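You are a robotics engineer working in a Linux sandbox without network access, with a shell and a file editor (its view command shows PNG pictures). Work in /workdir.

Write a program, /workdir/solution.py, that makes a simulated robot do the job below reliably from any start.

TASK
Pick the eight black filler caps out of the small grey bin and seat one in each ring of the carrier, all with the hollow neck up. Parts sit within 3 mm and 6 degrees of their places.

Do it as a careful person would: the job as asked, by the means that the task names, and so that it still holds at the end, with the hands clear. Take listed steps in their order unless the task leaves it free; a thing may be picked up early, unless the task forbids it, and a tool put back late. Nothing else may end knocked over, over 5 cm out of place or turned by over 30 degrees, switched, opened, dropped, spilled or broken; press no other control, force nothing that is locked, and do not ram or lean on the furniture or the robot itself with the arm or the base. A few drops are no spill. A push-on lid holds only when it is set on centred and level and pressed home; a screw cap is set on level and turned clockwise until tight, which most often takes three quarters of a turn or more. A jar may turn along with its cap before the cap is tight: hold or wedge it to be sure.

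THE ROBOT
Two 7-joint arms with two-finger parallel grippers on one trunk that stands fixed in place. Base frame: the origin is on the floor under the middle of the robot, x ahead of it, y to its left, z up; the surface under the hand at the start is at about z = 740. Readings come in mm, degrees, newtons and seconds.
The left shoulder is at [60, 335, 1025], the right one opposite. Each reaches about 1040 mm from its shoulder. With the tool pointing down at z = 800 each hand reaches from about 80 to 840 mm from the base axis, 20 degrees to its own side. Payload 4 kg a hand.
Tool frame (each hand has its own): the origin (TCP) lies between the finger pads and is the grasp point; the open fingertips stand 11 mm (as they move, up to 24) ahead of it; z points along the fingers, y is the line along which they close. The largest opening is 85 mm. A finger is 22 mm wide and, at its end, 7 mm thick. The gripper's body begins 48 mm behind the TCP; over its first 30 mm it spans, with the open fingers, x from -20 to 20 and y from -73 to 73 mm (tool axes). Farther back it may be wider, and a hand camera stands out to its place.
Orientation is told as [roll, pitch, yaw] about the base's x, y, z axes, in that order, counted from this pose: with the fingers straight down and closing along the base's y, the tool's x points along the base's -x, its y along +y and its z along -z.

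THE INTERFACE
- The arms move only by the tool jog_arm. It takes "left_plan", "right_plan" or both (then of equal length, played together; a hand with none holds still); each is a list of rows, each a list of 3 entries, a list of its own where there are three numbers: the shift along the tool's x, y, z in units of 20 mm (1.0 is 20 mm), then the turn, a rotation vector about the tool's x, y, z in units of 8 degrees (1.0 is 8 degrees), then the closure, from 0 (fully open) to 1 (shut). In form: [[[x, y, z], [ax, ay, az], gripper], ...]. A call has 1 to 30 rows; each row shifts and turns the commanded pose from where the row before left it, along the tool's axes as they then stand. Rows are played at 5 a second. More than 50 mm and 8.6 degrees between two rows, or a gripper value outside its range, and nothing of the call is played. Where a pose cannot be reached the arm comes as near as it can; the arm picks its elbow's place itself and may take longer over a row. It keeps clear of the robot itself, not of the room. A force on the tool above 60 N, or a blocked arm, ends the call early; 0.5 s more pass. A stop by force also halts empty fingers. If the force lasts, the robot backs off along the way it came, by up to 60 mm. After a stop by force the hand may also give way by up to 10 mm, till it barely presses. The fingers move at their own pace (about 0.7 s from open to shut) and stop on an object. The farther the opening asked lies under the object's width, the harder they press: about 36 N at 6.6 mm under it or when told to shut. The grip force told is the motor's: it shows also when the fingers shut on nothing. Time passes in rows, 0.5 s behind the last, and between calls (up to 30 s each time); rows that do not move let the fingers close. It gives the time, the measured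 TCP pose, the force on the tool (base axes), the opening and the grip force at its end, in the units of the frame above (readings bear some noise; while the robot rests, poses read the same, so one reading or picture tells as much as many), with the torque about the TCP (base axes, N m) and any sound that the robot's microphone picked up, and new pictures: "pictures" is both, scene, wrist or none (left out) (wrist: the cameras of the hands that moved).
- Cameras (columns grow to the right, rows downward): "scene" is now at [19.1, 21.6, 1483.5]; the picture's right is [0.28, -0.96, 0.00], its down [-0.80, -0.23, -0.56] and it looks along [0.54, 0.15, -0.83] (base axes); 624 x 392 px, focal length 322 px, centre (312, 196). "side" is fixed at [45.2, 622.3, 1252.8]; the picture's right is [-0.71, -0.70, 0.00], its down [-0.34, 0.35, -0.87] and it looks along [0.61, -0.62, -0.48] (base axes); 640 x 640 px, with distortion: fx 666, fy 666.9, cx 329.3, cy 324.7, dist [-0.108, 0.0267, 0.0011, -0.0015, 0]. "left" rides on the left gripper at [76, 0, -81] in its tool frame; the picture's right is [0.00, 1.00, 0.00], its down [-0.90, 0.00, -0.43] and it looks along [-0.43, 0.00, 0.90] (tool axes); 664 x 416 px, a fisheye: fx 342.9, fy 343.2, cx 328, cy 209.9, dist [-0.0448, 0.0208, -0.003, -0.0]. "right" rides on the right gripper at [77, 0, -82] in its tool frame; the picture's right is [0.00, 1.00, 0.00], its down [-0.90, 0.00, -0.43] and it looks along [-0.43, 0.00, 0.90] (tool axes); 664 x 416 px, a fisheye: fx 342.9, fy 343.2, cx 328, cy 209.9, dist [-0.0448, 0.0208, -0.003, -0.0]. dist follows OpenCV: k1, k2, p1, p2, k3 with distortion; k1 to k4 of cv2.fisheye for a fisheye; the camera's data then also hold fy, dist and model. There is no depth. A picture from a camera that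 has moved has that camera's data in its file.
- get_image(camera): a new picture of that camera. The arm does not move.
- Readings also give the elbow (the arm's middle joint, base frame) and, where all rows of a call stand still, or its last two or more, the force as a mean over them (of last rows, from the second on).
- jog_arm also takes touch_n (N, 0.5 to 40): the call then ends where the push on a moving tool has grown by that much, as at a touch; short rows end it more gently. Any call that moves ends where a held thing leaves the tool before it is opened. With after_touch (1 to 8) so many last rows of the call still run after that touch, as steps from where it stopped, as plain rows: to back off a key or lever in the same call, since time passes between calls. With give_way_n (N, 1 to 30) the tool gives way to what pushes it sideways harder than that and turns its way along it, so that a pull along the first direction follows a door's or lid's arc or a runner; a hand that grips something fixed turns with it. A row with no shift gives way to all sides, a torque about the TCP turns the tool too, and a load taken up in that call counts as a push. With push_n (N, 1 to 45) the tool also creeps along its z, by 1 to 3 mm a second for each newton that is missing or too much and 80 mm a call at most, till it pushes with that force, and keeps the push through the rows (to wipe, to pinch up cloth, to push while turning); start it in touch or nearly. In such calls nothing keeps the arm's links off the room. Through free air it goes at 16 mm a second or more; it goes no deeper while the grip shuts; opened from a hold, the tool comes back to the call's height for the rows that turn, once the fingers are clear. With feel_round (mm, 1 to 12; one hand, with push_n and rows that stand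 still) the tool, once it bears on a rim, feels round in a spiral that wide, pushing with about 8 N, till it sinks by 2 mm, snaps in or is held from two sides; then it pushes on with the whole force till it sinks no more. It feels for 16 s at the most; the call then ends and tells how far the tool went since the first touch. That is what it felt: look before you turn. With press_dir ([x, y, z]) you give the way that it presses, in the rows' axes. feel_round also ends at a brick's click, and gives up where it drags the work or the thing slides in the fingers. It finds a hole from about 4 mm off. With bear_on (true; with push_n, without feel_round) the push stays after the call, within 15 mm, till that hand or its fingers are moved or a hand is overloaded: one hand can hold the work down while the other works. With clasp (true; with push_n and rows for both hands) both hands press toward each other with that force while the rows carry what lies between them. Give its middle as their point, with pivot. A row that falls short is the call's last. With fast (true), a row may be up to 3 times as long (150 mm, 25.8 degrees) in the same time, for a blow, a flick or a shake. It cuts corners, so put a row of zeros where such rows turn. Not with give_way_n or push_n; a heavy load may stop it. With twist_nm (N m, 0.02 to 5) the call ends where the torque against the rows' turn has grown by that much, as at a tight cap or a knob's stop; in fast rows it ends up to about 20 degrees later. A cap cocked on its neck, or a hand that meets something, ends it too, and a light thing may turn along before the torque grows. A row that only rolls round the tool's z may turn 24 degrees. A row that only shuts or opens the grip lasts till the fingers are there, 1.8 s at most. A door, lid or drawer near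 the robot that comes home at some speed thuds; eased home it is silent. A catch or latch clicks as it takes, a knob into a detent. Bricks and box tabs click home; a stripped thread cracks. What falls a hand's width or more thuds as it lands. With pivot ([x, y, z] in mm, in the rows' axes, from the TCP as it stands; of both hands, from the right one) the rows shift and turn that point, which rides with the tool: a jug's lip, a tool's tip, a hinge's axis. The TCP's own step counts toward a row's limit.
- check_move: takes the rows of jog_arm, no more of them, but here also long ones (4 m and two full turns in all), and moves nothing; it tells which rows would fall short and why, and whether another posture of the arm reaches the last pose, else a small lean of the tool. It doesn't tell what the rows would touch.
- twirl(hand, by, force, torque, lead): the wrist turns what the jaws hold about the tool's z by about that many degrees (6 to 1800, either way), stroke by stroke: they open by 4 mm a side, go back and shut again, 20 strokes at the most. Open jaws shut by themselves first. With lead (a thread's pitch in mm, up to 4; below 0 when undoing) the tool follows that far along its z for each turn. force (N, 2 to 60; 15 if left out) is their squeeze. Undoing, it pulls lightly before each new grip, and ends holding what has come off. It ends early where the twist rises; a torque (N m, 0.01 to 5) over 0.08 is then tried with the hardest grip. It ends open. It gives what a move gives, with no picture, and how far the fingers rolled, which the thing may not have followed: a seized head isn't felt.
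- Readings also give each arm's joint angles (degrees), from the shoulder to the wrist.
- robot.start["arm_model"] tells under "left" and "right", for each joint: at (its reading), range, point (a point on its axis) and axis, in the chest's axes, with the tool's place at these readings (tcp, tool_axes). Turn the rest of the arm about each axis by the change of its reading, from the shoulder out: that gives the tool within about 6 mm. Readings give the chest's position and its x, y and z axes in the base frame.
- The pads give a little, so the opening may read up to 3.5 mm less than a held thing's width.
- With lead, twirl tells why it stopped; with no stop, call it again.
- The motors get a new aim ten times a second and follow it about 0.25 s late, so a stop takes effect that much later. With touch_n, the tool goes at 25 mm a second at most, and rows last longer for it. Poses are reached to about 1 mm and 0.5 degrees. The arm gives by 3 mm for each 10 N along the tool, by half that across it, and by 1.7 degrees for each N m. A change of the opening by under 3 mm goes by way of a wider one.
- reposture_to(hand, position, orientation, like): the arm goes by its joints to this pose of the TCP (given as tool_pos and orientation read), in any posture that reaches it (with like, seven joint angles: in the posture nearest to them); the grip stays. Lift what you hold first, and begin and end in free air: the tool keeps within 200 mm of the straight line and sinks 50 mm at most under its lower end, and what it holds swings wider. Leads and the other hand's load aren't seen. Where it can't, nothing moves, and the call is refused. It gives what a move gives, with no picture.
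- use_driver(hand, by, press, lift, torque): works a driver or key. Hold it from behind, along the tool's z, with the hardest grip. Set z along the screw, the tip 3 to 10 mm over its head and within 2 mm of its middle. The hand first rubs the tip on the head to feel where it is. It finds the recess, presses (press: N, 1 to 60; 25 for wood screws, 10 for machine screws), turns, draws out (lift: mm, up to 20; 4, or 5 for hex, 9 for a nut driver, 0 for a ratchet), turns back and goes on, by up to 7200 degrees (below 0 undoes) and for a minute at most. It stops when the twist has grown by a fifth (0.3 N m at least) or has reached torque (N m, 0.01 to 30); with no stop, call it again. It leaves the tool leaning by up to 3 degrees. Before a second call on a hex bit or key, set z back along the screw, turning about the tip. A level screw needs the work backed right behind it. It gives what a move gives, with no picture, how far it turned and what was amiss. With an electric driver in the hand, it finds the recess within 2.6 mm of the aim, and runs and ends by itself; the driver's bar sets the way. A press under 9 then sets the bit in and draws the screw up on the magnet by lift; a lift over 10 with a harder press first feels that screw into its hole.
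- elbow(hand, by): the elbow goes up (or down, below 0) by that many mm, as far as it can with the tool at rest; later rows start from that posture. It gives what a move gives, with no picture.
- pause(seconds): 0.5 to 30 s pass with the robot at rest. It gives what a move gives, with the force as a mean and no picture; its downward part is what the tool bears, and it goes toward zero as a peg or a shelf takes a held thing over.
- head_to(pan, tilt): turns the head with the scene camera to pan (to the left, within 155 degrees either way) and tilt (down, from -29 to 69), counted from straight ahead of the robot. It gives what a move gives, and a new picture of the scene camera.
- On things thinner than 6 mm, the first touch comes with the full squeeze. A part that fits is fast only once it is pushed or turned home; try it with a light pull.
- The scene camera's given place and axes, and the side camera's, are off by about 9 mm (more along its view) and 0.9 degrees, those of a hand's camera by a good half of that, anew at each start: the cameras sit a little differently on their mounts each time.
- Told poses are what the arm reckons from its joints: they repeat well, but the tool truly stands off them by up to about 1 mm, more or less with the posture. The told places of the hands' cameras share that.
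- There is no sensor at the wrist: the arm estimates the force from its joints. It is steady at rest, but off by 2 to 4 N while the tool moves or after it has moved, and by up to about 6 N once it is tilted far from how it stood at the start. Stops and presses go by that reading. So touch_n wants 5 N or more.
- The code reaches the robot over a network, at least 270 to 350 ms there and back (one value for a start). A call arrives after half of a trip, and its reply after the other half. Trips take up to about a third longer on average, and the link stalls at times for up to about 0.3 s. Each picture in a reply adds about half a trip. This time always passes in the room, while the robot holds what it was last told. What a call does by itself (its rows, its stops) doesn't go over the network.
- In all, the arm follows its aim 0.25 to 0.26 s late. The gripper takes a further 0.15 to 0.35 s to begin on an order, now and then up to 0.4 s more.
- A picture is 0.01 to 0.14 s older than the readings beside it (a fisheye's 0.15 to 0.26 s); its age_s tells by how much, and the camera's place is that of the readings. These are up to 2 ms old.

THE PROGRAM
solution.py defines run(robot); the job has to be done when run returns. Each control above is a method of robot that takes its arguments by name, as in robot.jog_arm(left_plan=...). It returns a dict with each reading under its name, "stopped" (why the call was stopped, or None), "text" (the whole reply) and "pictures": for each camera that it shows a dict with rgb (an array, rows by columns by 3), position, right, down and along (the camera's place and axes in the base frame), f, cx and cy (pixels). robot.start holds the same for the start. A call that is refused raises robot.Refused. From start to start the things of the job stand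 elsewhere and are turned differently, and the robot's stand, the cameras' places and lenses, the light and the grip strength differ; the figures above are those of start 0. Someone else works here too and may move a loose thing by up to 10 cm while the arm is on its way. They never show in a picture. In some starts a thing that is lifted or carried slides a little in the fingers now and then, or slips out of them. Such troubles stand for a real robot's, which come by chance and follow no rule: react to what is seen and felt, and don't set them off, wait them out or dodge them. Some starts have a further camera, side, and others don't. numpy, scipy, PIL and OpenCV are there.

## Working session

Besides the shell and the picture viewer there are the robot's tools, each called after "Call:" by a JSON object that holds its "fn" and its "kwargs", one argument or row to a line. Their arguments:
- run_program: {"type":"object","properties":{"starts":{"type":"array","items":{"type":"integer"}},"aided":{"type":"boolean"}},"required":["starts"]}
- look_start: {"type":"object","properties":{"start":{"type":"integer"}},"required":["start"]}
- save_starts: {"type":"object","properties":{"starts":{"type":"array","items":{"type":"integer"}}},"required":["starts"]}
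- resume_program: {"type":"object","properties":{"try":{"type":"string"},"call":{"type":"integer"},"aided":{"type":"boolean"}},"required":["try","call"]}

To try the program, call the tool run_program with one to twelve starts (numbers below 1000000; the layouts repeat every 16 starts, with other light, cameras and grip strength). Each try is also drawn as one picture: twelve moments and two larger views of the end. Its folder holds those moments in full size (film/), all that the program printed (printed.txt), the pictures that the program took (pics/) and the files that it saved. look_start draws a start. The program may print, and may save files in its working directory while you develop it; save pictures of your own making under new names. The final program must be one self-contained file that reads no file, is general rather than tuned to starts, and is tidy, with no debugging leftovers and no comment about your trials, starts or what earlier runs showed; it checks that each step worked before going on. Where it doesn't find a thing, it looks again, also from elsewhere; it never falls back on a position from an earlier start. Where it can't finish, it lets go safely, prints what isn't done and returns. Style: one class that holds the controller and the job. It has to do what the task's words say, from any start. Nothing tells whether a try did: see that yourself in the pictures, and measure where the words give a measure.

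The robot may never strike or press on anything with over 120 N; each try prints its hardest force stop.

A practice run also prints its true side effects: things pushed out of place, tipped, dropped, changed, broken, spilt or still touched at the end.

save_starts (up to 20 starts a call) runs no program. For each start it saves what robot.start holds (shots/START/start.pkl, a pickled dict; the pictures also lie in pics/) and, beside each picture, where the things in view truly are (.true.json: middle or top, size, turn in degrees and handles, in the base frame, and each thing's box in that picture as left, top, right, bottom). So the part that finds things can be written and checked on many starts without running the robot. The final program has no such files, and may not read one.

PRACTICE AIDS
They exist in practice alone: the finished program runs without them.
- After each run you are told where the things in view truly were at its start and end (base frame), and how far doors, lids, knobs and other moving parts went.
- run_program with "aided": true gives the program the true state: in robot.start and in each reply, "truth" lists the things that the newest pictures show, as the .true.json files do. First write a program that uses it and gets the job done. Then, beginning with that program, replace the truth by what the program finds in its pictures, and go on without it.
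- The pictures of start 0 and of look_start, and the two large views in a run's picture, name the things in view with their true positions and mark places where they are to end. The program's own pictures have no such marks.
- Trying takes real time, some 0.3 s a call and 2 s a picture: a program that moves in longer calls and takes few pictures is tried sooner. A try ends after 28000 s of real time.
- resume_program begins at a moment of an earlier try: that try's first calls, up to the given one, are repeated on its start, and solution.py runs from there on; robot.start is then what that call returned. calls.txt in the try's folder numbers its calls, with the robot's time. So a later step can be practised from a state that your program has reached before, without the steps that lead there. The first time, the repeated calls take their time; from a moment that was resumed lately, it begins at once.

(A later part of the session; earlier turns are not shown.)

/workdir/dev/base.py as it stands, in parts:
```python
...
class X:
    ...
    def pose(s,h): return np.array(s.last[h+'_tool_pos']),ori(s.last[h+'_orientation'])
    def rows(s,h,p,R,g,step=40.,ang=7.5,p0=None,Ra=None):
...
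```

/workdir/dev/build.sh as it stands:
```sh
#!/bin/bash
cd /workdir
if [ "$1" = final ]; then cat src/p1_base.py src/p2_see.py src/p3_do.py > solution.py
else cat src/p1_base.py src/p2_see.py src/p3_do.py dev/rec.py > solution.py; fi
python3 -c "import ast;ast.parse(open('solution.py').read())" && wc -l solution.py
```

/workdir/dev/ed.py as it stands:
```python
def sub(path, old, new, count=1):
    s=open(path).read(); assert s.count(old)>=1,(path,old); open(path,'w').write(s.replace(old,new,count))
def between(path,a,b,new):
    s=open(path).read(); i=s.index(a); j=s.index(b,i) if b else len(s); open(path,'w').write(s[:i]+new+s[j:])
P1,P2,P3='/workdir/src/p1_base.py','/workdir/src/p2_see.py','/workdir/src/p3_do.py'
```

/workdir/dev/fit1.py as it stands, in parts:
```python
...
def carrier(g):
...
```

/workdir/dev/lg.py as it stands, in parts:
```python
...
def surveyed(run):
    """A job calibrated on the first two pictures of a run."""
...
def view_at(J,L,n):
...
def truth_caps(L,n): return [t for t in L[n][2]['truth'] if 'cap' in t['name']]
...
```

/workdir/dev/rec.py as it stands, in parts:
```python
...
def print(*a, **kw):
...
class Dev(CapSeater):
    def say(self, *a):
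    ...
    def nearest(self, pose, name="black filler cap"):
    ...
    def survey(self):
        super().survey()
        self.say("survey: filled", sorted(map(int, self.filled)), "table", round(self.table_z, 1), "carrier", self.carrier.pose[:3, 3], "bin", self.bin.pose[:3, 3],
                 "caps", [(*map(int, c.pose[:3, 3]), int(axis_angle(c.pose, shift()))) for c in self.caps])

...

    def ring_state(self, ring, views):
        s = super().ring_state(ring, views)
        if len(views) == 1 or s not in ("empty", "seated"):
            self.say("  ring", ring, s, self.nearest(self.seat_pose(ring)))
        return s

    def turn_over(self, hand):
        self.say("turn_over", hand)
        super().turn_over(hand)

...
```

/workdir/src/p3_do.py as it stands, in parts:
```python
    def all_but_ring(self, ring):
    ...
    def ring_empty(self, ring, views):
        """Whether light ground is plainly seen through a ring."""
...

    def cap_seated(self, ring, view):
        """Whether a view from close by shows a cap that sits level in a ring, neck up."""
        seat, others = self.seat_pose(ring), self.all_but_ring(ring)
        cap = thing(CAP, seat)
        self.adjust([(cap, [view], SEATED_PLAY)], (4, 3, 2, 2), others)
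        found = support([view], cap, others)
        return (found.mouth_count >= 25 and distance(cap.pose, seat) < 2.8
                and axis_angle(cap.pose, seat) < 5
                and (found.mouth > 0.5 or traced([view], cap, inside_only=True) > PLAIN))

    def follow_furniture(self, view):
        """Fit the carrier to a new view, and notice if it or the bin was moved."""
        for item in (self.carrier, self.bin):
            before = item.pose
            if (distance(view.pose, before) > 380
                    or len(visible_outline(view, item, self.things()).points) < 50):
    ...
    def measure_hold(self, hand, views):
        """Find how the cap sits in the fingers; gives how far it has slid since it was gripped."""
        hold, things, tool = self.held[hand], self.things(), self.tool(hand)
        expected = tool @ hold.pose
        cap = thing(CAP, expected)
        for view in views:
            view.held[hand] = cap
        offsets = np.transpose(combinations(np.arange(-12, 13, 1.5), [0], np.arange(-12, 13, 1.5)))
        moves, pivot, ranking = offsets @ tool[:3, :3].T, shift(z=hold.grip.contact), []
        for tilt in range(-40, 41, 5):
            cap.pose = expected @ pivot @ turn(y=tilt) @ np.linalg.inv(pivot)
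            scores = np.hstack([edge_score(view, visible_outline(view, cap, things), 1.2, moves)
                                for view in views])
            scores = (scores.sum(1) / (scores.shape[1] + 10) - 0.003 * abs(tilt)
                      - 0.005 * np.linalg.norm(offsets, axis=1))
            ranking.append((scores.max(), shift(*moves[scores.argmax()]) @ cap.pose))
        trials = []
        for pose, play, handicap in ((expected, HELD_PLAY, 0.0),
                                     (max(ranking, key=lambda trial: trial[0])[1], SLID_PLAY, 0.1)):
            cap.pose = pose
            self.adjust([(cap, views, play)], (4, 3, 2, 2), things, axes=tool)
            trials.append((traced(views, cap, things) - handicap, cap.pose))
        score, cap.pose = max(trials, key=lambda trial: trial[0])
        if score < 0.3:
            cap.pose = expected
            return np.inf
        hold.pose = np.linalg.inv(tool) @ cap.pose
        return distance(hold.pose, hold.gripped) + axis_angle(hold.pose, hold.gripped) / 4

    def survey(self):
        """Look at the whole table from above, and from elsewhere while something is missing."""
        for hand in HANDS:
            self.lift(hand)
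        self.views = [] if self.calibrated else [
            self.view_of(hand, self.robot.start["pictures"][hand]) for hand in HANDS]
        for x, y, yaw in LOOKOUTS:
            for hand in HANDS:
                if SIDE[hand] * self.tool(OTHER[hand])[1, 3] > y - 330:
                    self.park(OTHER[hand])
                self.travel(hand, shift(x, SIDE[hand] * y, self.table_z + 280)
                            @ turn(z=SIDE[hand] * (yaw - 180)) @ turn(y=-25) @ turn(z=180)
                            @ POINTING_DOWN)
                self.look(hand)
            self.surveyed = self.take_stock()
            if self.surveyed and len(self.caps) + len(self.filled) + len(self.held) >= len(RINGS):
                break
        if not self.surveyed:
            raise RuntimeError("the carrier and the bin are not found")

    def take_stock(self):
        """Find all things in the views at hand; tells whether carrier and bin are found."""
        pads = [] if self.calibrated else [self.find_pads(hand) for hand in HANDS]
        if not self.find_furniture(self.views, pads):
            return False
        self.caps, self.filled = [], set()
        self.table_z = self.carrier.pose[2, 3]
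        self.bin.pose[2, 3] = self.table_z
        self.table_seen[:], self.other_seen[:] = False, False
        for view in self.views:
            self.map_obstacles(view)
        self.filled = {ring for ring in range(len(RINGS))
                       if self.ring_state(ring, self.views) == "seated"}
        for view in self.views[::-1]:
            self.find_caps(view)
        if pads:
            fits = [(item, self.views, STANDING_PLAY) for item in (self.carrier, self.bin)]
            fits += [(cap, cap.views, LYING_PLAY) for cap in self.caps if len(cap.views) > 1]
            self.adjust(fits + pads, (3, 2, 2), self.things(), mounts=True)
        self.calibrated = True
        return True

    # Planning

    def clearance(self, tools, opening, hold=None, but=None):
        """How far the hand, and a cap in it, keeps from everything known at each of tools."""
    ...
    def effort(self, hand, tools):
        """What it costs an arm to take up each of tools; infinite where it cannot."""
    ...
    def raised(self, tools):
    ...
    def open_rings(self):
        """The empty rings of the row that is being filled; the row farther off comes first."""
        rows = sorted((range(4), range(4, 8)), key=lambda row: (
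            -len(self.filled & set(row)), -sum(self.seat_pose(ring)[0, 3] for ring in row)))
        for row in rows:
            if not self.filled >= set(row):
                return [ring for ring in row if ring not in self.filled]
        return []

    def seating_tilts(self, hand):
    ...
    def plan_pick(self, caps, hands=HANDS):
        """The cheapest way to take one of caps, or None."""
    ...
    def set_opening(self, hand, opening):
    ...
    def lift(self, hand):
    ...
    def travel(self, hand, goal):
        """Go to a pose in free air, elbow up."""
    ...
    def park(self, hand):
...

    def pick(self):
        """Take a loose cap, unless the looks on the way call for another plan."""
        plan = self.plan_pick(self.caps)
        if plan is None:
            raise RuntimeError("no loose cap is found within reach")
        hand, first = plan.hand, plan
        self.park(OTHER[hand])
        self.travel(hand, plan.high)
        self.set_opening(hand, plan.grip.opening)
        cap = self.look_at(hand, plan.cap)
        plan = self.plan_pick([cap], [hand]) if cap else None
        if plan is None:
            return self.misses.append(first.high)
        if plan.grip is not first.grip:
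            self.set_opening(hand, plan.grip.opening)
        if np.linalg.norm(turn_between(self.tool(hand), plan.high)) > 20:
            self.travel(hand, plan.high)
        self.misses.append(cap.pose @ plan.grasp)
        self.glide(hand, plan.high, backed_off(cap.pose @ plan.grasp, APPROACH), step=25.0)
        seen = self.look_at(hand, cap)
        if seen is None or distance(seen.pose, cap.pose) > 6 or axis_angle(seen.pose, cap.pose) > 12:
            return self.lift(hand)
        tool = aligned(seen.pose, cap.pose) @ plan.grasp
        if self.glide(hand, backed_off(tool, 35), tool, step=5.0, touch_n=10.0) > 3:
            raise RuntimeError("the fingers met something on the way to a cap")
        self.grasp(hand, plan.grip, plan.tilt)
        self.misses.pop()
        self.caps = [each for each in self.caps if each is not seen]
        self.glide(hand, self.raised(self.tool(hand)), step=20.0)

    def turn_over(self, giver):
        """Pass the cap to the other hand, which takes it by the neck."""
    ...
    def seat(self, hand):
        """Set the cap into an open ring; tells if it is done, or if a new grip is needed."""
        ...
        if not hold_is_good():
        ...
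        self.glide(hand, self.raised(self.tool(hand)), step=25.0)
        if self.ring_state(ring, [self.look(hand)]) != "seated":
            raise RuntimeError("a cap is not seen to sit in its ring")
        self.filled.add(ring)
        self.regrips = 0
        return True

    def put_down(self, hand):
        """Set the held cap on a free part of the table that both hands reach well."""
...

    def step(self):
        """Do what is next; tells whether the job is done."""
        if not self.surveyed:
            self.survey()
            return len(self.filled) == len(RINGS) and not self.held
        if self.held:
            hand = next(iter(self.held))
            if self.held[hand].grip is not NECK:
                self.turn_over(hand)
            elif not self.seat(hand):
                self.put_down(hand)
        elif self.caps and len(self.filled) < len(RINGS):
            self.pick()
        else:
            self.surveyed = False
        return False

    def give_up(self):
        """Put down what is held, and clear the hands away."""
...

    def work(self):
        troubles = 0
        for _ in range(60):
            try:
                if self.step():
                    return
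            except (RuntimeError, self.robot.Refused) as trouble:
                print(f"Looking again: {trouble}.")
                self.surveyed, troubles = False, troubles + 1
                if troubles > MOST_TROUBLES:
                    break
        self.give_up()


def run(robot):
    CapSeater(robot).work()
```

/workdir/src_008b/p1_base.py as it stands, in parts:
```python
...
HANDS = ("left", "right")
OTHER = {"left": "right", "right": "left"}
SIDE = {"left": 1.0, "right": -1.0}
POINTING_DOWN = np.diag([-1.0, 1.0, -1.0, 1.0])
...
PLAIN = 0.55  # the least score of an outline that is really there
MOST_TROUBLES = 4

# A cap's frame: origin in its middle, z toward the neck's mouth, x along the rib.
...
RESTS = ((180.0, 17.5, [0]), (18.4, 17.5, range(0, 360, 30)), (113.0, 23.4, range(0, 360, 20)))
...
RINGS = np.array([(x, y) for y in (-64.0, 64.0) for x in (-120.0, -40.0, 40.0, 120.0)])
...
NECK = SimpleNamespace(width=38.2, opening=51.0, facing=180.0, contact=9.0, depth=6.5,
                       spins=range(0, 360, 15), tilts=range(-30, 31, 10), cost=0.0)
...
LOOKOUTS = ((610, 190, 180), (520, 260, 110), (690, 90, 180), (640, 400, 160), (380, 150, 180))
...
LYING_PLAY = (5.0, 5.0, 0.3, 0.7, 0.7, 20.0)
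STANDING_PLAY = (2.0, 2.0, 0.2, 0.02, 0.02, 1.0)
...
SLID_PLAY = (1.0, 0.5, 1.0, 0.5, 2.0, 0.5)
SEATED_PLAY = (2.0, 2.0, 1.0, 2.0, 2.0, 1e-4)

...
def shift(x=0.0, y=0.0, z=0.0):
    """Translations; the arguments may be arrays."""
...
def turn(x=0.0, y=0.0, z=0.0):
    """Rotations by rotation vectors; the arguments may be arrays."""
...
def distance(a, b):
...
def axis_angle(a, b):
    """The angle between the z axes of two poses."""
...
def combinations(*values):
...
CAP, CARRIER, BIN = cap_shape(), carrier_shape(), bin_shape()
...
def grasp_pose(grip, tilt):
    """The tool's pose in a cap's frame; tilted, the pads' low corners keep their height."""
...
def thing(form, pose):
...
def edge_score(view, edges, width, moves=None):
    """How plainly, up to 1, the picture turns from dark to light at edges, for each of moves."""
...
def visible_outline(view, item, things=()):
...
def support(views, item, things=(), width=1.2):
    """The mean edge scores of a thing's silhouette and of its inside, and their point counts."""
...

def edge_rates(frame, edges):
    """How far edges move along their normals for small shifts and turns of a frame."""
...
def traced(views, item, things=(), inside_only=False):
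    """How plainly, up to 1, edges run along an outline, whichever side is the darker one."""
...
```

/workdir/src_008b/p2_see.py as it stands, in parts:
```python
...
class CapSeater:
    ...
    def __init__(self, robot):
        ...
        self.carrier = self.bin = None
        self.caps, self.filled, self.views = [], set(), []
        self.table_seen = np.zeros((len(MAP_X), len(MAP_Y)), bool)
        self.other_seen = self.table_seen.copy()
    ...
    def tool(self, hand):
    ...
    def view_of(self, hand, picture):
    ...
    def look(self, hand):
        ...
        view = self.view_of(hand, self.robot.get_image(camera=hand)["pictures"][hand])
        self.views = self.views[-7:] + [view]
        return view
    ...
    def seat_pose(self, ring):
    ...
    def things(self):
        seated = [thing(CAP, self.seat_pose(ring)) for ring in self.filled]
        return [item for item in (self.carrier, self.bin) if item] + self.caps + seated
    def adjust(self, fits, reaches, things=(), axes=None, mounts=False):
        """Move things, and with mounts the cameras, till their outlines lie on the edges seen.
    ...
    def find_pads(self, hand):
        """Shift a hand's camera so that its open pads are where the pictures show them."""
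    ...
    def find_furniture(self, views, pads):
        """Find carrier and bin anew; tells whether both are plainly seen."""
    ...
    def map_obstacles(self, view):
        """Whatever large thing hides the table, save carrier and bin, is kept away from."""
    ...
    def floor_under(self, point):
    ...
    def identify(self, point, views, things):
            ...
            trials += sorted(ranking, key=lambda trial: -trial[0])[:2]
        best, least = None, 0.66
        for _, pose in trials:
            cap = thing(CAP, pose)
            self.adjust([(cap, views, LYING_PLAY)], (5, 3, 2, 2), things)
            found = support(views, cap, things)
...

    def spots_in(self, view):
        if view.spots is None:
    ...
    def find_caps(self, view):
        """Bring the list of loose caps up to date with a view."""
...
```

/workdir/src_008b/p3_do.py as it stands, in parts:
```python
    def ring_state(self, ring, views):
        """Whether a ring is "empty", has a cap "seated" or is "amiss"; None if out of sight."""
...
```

```bash
cd /workdir && cat > /tmp/e2.py <<'EOF'
exec(open('/workdir/dev/ed.py').read())
between(P3,"    def survey(self):","    # Planning",'''    def survey(self):
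        """Look at the whole table from above, and from elsewhere while something is missing."""
        for hand in HANDS:
            self.lift(hand)
        self.views = [] if self.calibrated else [
            self.view_of(hand, self.robot.start["pictures"][hand]) for hand in HANDS]
        for x, y, yaw in LOOKOUTS:
            for hand in HANDS:
                try:
                    if SIDE[hand] * self.tool(OTHER[hand])[1, 3] > y - 330:
                        self.park(OTHER[hand])
                    self.travel(hand, shift(x, SIDE[hand] * y, self.table_z + 280)
                                @ turn(z=SIDE[hand] * (yaw - 180)) @ turn(y=-25) @ turn(z=180)
                                @ POINTING_DOWN)
                except (RuntimeError, self.robot.Refused) as trouble:
                    print(f"Looking from where the {hand} hand is: {trouble}.")
                self.look(hand)
            self.surveyed = self.take_stock()
            loose = len(self.caps) + len(self.held)
            missing = len(RINGS) - len(self.filled) - loose
            if self.surveyed and missing <= 0:
                self.doubtful = set()
            if self.surveyed and missing <= (len(self.doubtful) if loose else 0):
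                break
        if not self.surveyed:
            raise RuntimeError("the carrier and the bin are not found")

    def take_stock(self):
        """Find all things in the views at hand; tells whether carrier and bin are found."""
        pads = [] if self.calibrated else [self.find_pads(hand) for hand in HANDS]
        seats = [self.seat_pose(ring) for ring in self.filled]
        if not self.find_furniture(self.views, pads):
            return False
        self.table_z = self.bin.pose[2, 3] = self.carrier.pose[2, 3]
        self.table_seen[:], self.other_seen[:] = False, False
        for view in self.views:
            self.map_obstacles(view)
        rings = set(range(len(RINGS)))
        self.caps, self.filled = [], {
            ring for ring in rings for seat in seats if distance(self.seat_pose(ring), seat) < 5}
        empty = {ring for ring in rings if self.ring_empty(ring, self.views)}
        self.filled, self.doubtful = self.filled - empty, rings - (self.filled ^ empty)
        for view in self.views[::-1]:
            self.find_caps(view)
        if pads:
            fits = [(item, self.views, STANDING_PLAY) for item in (self.carrier, self.bin)]
            fits += [(cap, cap.views, LYING_PLAY) for cap in self.caps if len(cap.views) > 1]
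            self.adjust(fits + pads, (3, 2, 2), self.things(), mounts=True)
        self.calibrated = True
        return True

''')
sub(P3,'''        for row in rows:
            if not self.filled >= set(row):
                return [ring for ring in row if ring not in self.filled]
        return []
''','''        rows = [sorted(set(row) - self.filled - self.doubtful) for row in rows]
        return rows[0] or rows[1]
''')
sub(P3,'''    def pick(self):
        """Take a loose cap, unless the looks on the way call for another plan."""
        plan = self.plan_pick(self.caps)
''','''    def pick(self, caps):
        """Take one of caps, unless the looks on the way call for another plan."""
        plan = self.plan_pick(caps)
''')
sub(P3,'''        if self.ring_state(ring, [self.look(hand)]) != "seated":
            raise RuntimeError("a cap is not seen to sit in its ring")
        self.filled.add(ring)
        self.regrips = 0
        return True
''','''        (self.filled if self.cap_seated(ring, self.look(hand)) else self.doubtful).add(ring)
        self.surveyed = len(self.filled) < len(RINGS)  # a last look at it all
        self.regrips = 0
        return True

    def inspect(self, ring):
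        """Look closely at a ring from three sides; a cap that lies wrongly on it is taken."""
        spins, tilts = combinations(range(0, 360, 30), NECK.tilts)
        tools = self.raised(self.seat_pose(ring) @ turn(z=spins) @ grasp_pose(NECK, tilts))
        costs = np.array([self.effort(hand, tools) + (tilts / 20) ** 2 for hand in HANDS])
        costs[:, self.clearance(tools, NECK.opening) < 10] = np.inf
        views = []
        while len(views) < 3 and np.isfinite(costs.min()):
            which, best = np.unravel_index(costs.argmin(), costs.shape)
            hand = HANDS[which]
            costs[:, np.cos(np.radians(spins - spins[best])) > 0.4] = np.inf
            self.park(OTHER[hand])
            self.travel(hand, tools[best])
            self.set_opening(hand, NECK.opening)
            views.append(self.look(hand))
            self.follow_furniture(views[-1])
            if self.cap_seated(ring, views[-1]):
                return self.filled.add(ring)
            if self.ring_empty(ring, views[-1:]):
                return None
        cap = self.identify_on_ring(ring, views)
        if cap:
            self.pick([cap])
        if not self.held:
            raise RuntimeError("something lies wrongly on a ring")
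''')
between(P3,"    def step(self):","    def give_up(self):",'''    def step(self):
        """Do what is next."""
        hand = next(iter(self.held), None)
        if not self.surveyed:
            self.survey()
        elif hand and self.open_rings() and self.held[hand].grip is not NECK:
            self.turn_over(hand)
        elif hand:
            if not (self.open_rings() and self.seat(hand)):
                self.put_down(hand)
        elif self.doubtful:
            self.inspect(self.doubtful.pop())
        else:
            self.pick(self.caps)

''')
between(P3,"    def work(self):","def run(robot):",'''    def work(self):
        troubles = 0
        for _ in range(MOST_STEPS):
            try:
                self.step()
            except (RuntimeError, self.robot.Refused) as trouble:
                print(f"Looking again: {trouble}.")
                self.surveyed, troubles = False, troubles + 1
            if self.surveyed and len(self.filled) == len(RINGS):
                return print("Done: all caps are seen to sit in their rings.")
            if troubles > MOST_TROUBLES:
                break
        return self.give_up()


''')
sub(P1,"MOST_TROUBLES = 4\n","MOST_STEPS, MOST_TROUBLES = 80, 4\n")
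sub(P2,"        self.caps, self.filled, self.views = [], set(), []\n","        self.caps, self.views = [], []  # loose caps, and the newest views\n        self.filled, self.doubtful = set(), set()  # rings\n")
sub(P2,"self.views = self.views[-7:] + [view]","self.views = self.views[-11:] + [view]")
sub(P2,'''        seated = [thing(CAP, self.seat_pose(ring)) for ring in self.filled]''','''        seated = [thing(CAP, self.seat_pose(ring)) for ring in self.filled | self.doubtful]''')
EOF
python3 /tmp/e2.py; python3 dev/t_ring.py 008_start0 008_start1 008_start6 008_start9
```

```text
start0 30 0 seat err [-2.3 -0.3  0.1] tilt 180/180 | d 0.7 a 0.6 rim 0.00(0) mouth 0.88(58) tr_in 0.79 tr 0.79 True False
start0 53 1 seat err [-1.9  0.1 -0.2] tilt 180/180 | d 0.7 a 0.1 rim 0.00(0) mouth 0.67(58) tr_in 0.69 tr 0.69 True False
start0 76 2 seat err [-0.5 -0.2 -0.3] tilt 180/180 | d 0.9 a 0.2 rim 0.00(0) mouth 0.65(58) tr_in 0.74 tr 0.74 True False
start0 99 3 seat err [0.1 1.  0.2] tilt 180/180 | d 0.3 a 0.3 rim 1.00(11) mouth 0.98(52) tr_in 0.90 tr 0.92 True False
start0 123 4 seat err [-0.3 -0.5  0.3] tilt 180/180 | d 1.2 a 0.4 rim 0.00(0) mouth 0.95(58) tr_in 0.83 tr 0.83 True False
start0 185 7 seat err [-0.5 -0.2 -0.7] tilt 180/180 | d 0.2 a 0.3 rim 0.00(0) mouth 0.65(58) tr_in 0.61 tr 0.61 True False
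start0 224 6 seat err [-1.1 -0.7 -0.5] tilt 180/180 | d 1.0 a 0.2 rim 0.00(0) mouth 0.82(58) tr_in 0.73 tr 0.73 True False
start1 32 0 seat err [-0.7 -1.1 -0.9] tilt 180/180 | d 0.7 a 0.5 rim 0.00(0) mouth 0.82(58) tr_in 0.77 tr 0.77 True False
start1 56 1 seat err [-0.5  0.4 -0.6] tilt 180/180 | d 0.9 a 0.4 rim 0.00(0) mouth 0.94(58) tr_in 0.81 tr 0.81 True False
start1 80 2 seat err [-0.9 -0.4 -0.5] tilt 180/180 | d 0.8 a 0.3 rim 0.00(0) mouth 0.66(58) tr_in 0.72 tr 0.72 True False
start1 119 3 seat err [-0.3  1.3 -0.5] tilt 180/180 | d 0.7 a 0.4 rim 1.00(19) mouth 0.90(49) tr_in 0.91 tr 0.93 True False
start1 142 7 seat err [-0.2 -0.3 -0.2] tilt 180/180 | d 0.2 a 0.1 rim 0.00(0) mouth 0.58(58) tr_in 0.70 tr 0.70 True False
start1 183 5 seat err [-1.  -0.  -0.5] tilt 180/180 | d 0.6 a 0.1 rim 0.00(0) mouth 0.73(58) tr_in 0.73 tr 0.73 True False
start1 221 6 seat err [-1.1  0.5  0.1] tilt 180/180 | d 0.7 a 0.1 rim 0.00(0) mouth 0.70(58) tr_in 0.73 tr 0.73 True False
start6 30 3 seat err [-1.  -0.6 -0. ] tilt 180/180 | d 0.3 a 0.2 rim 0.00(0) mouth 0.61(58) tr_in 0.60 tr 0.60 True False
start6 54 0 seat err [-0.2  1.   0.2] tilt 180/180 | d 0.4 a 0.3 rim 1.00(5) mouth 0.97(54) tr_in 0.91 tr 0.91 True False
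start6 78 1 seat err [-1.4  1.4  0.2] tilt 180/180 | d 1.1 a 0.4 rim 1.00(7) mouth 0.97(53) tr_in 0.91 tr 0.91 True False
start6 105 2 seat err [-0.1  0.4  0. ] tilt 180/180 | d 0.5 a 0.5 rim 0.00(0) mouth 1.00(58) tr_in 0.97 tr 0.97 True False
start6 129 4 seat err [-1.1 -0.6  0. ] tilt 180/180 | d 0.7 a 0.6 rim 0.00(0) mouth 1.00(58) tr_in 0.95 tr 0.95 True False
start6 167 7 seat err [-0.2 -0.2  0.1] tilt 180/180 | d 0.4 a 0.0 rim 0.00(0) mouth 0.83(58) tr_in 0.79 tr 0.79 True False
start6 206 6 seat err [-1.  -0.3 -0.2] tilt 180/180 | d 1.0 a 0.4 rim 0.00(0) mouth 1.00(58) tr_in 0.96 tr 0.96 True False
start9 31 2 seat err [-0.7 -1.3  0.1] tilt 180/180 | d 0.9 a 0.2 rim 0.00(0) mouth 0.82(58) tr_in 0.74 tr 0.74 True False
start9 55 1 seat err [-0.5 -0.4  0.1] tilt 180/180 | d 0.5 a 0.5 rim 0.00(0) mouth 0.92(58) tr_in 0.77 tr 0.77 True False
start9 78 0 seat err [-0.1 -0.8  0.1] tilt 180/180 | d 1.2 a 0.4 rim 0.00(0) mouth 0.86(58) tr_in 0.71 tr 0.71 True False
start9 101 3 seat err [-1.2 -0.4  0.1] tilt 180/180 | d 0.7 a 0.2 rim 0.00(0) mouth 0.70(58) tr_in 0.67 tr 0.67 True False
start9 125 6 seat err [-0.2 -0.2  0. ] tilt 180/180 | d 0.7 a 0.2 rim 0.00(0) mouth 1.00(55) tr_in 0.91 tr 0.91 True False
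start9 164 7 seat err [0.  0.3 0.1] tilt 180/180 | d 0.4 a 0.1 rim 0.00(0) mouth 0.95(58) tr_in 0.91 tr 0.91 True False
start9 203 5 amis err [-0.3  1.3 -5.3] tilt 180/165 | d 0.2 a 0.0 rim 0.00(0) mouth 0.09(58) tr_in 0.54 tr 0.54 False False
```

```bash
cd /workdir && grep -n "#1[7-9][0-9]\|#20[0-9]" runs/008_start9/notes.txt | cut -c1-220; cat dev/show.py | head -40; cat dev/viz.py | head -30
```

```text
70:[316s #172]   look_at err [-0.3  0.3  0.2] tilt 0/0 2 views; caps 2
71:[323s #175]   grasp right 53.6 F [0.2, 1.3, -1.3]
72:[325s #176] turn_over right
73:[326s #178]   hold True [0.2 0.1 0.1] [ 0. -0.  0.] rim 0.93/31 mouth 0.00/0 err [-0.1 -0.3  0.2] tilt 0/0
74:[342s #184]   hold True [-0.5  0.   1.5] [-0.1 -0.6 -0. ] rim 0.97/24 mouth 0.00/0 err [-0.1  1.6  0.6] tilt 91/90
75:[348s #187]   grasp left 36.5 F [3.7, -0.3, -1.3]
76:[348s #187]   release right F [1.8, 3.8, -0.5] cap at [419.9  61.5 899.6] carrier err [-0.3  0.2]
77:[357s #190] seat left
78:[364s #194]   hold True [-2.7  0.   4.3] [-0.  -5.8 -0. ] rim 1.00/47 mouth 0.89/56 err [-0.7  4.  -3.3] tilt 174/179
79:[368s #197]   hold True [-0.1 -0.  -0. ] [-0.  0. -0.] rim 0.96/36 mouth 0.81/56 err [-0.   3.6 -4. ] tilt 180/174
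80:   #199 jog_arm stopped=stopped in row 7 (left hand): the force on the tool changed by as much as was asked; the commanded pose now lies on the row's line, as far along as the tool got stopped in row 7 (left hand): th
81:[372s #199]   release left F [-0.5, 3.8, 0.6] cap at [532.2 147.1 806.6] carrier err [0.4 0.3]
82:[376s #203]   ring 5 amiss err [-0.3  1.3 -5.3] tilt 180/165
import cv2,numpy as np
from viz import tile
def overlay(G,view,items,things=(),centre=None,half=45,k=4,label=''):
    im=cv2.cvtColor((255*(np.clip(view.grey,0,255)/255)**.55).astype(np.uint8),cv2.COLOR_GRAY2BGR)
    if centre is None: x0=y0=0; im=cv2.resize(im,None,fx=k,fy=k,interpolation=cv2.INTER_CUBIC)
    else:
        c=G['project'](view,np.array(centre,float)[None])[0]; x0,y0=int(c[0]-half),int(c[1]-half)
        im=cv2.warpAffine(im,np.array([[k,0,-k*x0+(k-1)/2],[0,k,-k*y0+(k-1)/2]],float),(int(2*half*k),int(2*half*k)),flags=cv2.INTER_CUBIC)
    for it,col in items:
        P=G['visible_outline'](view,it,things).points
        for p in G['project'](view,P):
            cv2.circle(im,(int(round((p[0]-x0)*k+(k-1)/2)),int(round((p[1]-y0)*k+(k-1)/2))),1,col,-1)
    cv2.putText(im,label,(3,14),0,.5,(0,255,255),1)
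    return im
import cv2,numpy as np,pickle
def gam(im,g=0.55): return (255*(im/255.)**g).astype(np.uint8)
def crop(im,x0,y0,x1,y1,k,g=0.55):
    return cv2.resize(gam(im[y0:y1,x0:x1],g),None,fx=k,fy=k,interpolation=cv2.INTER_CUBIC)
def tile(ims,n):
    h=max(i.shape[0] for i in ims);w=max(i.shape[1] for i in ims)
    ims=[np.pad(i,((0,h-i.shape[0]),(0,w-i.shape[1]),(0,0))) for i in ims]
    while len(ims)%n: ims.append(np.zeros_like(ims[0]))
    return np.vstack([np.hstack(ims[i:i+n]) for i in range(0,len(ims),n)])
```

```bash
cd /workdir && cat > /tmp/e3.py <<'EOF'
exec(open('/workdir/dev/ed.py').read())
sub(P3,'''        return (found.mouth_count >= 25 and distance(cap.pose, seat) < 2.8
                and axis_angle(cap.pose, seat) < 5
                and (found.mouth > 0.5 or traced([view], cap, inside_only=True) > PLAIN))
''','''        return (found.mouth_count >= 25 and found.mouth > 0.5
                and distance(cap.pose, seat) < 2.8 and axis_angle(cap.pose, seat) < 5)
''')
between(P2,'''        trials = []
        for lean, height, yaws in RESTS:''','''        best, least = None, 0.66''','''        trials = []
        for lean, height, yaws in RESTS:
            poses = shift(*point[:2], self.floor_under(point) + height) @ turn(z=yaws) @ turn(lean)
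            trials += best_placed(poses, offsets, views, things)[:2]
''')
sub(P2,"        for _, pose in trials:\n            cap = thing(CAP, pose)\n            self.adjust([(cap, views, LYING_PLAY)]","        for pose in trials:\n            cap = thing(CAP, pose)\n            self.adjust([(cap, views, LYING_PLAY)]")
sub(P1,'''def edge_rates(frame, edges):''','''def best_placed(poses, offsets, views, things):
    """Poses of a cap, each moved by the one of offsets that suits the views best; best first."""
    ranking = []
    for pose in poses:
        total, count = 0, 20
        for view in views:
            edges = visible_outline(view, thing(CAP, pose), things)
            total = total + edge_score(view, edges, 2.2, offsets).sum(1)
            count += len(edges.points)
        ranking.append((total.max() / count, shift(*offsets[total.argmax()]) @ pose))
    return [pose for _, pose in sorted(ranking, key=lambda trial: -trial[0])]


def edge_rates(frame, edges):''')
sub(P2,'''    def spots_in(self, view):''','''    def identify_on_ring(self, ring, views):
        """The cap that lies askew on a ring, or None."""
        things, aside = self.all_but_ring(ring), np.arange(-15, 16, 2.5)
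        offsets = np.transpose(combinations(aside, aside, np.arange(0, 13, 2.5)))
        leans, yaws = combinations((5, 15, 30), range(0, 360, 45))
        poses = self.seat_pose(ring) @ turn(z=yaws) @ turn(leans)
        caps = [thing(CAP, pose) for pose in best_placed(poses, offsets, views, things)[:4]]
        for cap in caps:
            self.adjust([(cap, views, PERCHED_PLAY)], (4, 3, 2, 2), things)
        cap = max(caps, key=lambda cap: support(views, cap, things).both)
        return cap if support(views, cap, things).both > 0.5 else None

    def spots_in(self, view):''')
sub(P1,"SEATED_PLAY =","PERCHED_PLAY = (3.0, 3.0, 3.0, 8.0, 8.0, 8.0)\nSEATED_PLAY =")
sub(P3,'''        cap = self.identify_on_ring(ring, views)
        if cap:
            self.pick([cap])
''','''        cap = self.identify_on_ring(ring, views) if len(views) > 1 else None
        if cap:
            self.caps.append(cap)
            self.pick([cap])
''')
R='/workdir/dev/rec.py'
between(R,"    def ring_state(self","    def turn_over",'''    def cap_seated(self, ring, view):
        s = super().cap_seated(ring, view)
        self.say("  ring" if s else "  RING", ring, "seated" if s else "amiss", self.nearest(self.seat_pose(ring)))
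        return s

    def inspect(self, ring):
        self.say("INSPECT", ring)
        return super().inspect(ring)

    def identify_on_ring(self, ring, views):
        c = super().identify_on_ring(ring, views)
        self.say("  on_ring", self.nearest(c.pose) if c else None)
        return c

''')
sub(R,'''"survey: filled", sorted(map(int, self.filled)),''','''"survey: filled", sorted(map(int, self.filled)), "doubtful", sorted(map(int, self.doubtful)),''')
EOF
python3 /tmp/e3.py; dev/build.sh; cat > dev/t_on.py <<'EOF'
exec(open('/workdir/dev/lg.py').read())
J,L=surveyed('008_start9'); print(J.doubtful)
ns=[n for n,e in enumerate(L) if e[0]=='get_image' and n>=203][:3]
vs=[view_at(J,L,n) for n in ns]
t=time.time(); c=J.identify_on_ring(5,vs); print(time.time()-t, c and (c.pose[:3,3],axis_angle(c.pose,shift())))
print([ (t['centre'],t['tilt']) for t in truth_caps(L,203) if 160<t['tilt']<175 and t['centre'][2]>790])
EOF
python3 dev/t_on.py; python3 dev/t_see.py 008_start0 008_start1 2>&1 | tail -12
```

```text
1577 solution.py
set()
0.7544071674346924 (array([532.8, 144.7, 808.4]), np.float64(17.072493861290674))
[([533.0, 145.0, 808.0], 165)]
008_start0 8 filled set() 0.4 0.8 1.1 0.8 1.0 1.0 0.2 0.8 missing [] t7.3
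008_start1 8 filled set() 0.7 0.3 0.6 0.8 1.0 1.5 0.8 0.5 missing [] t6.8
```

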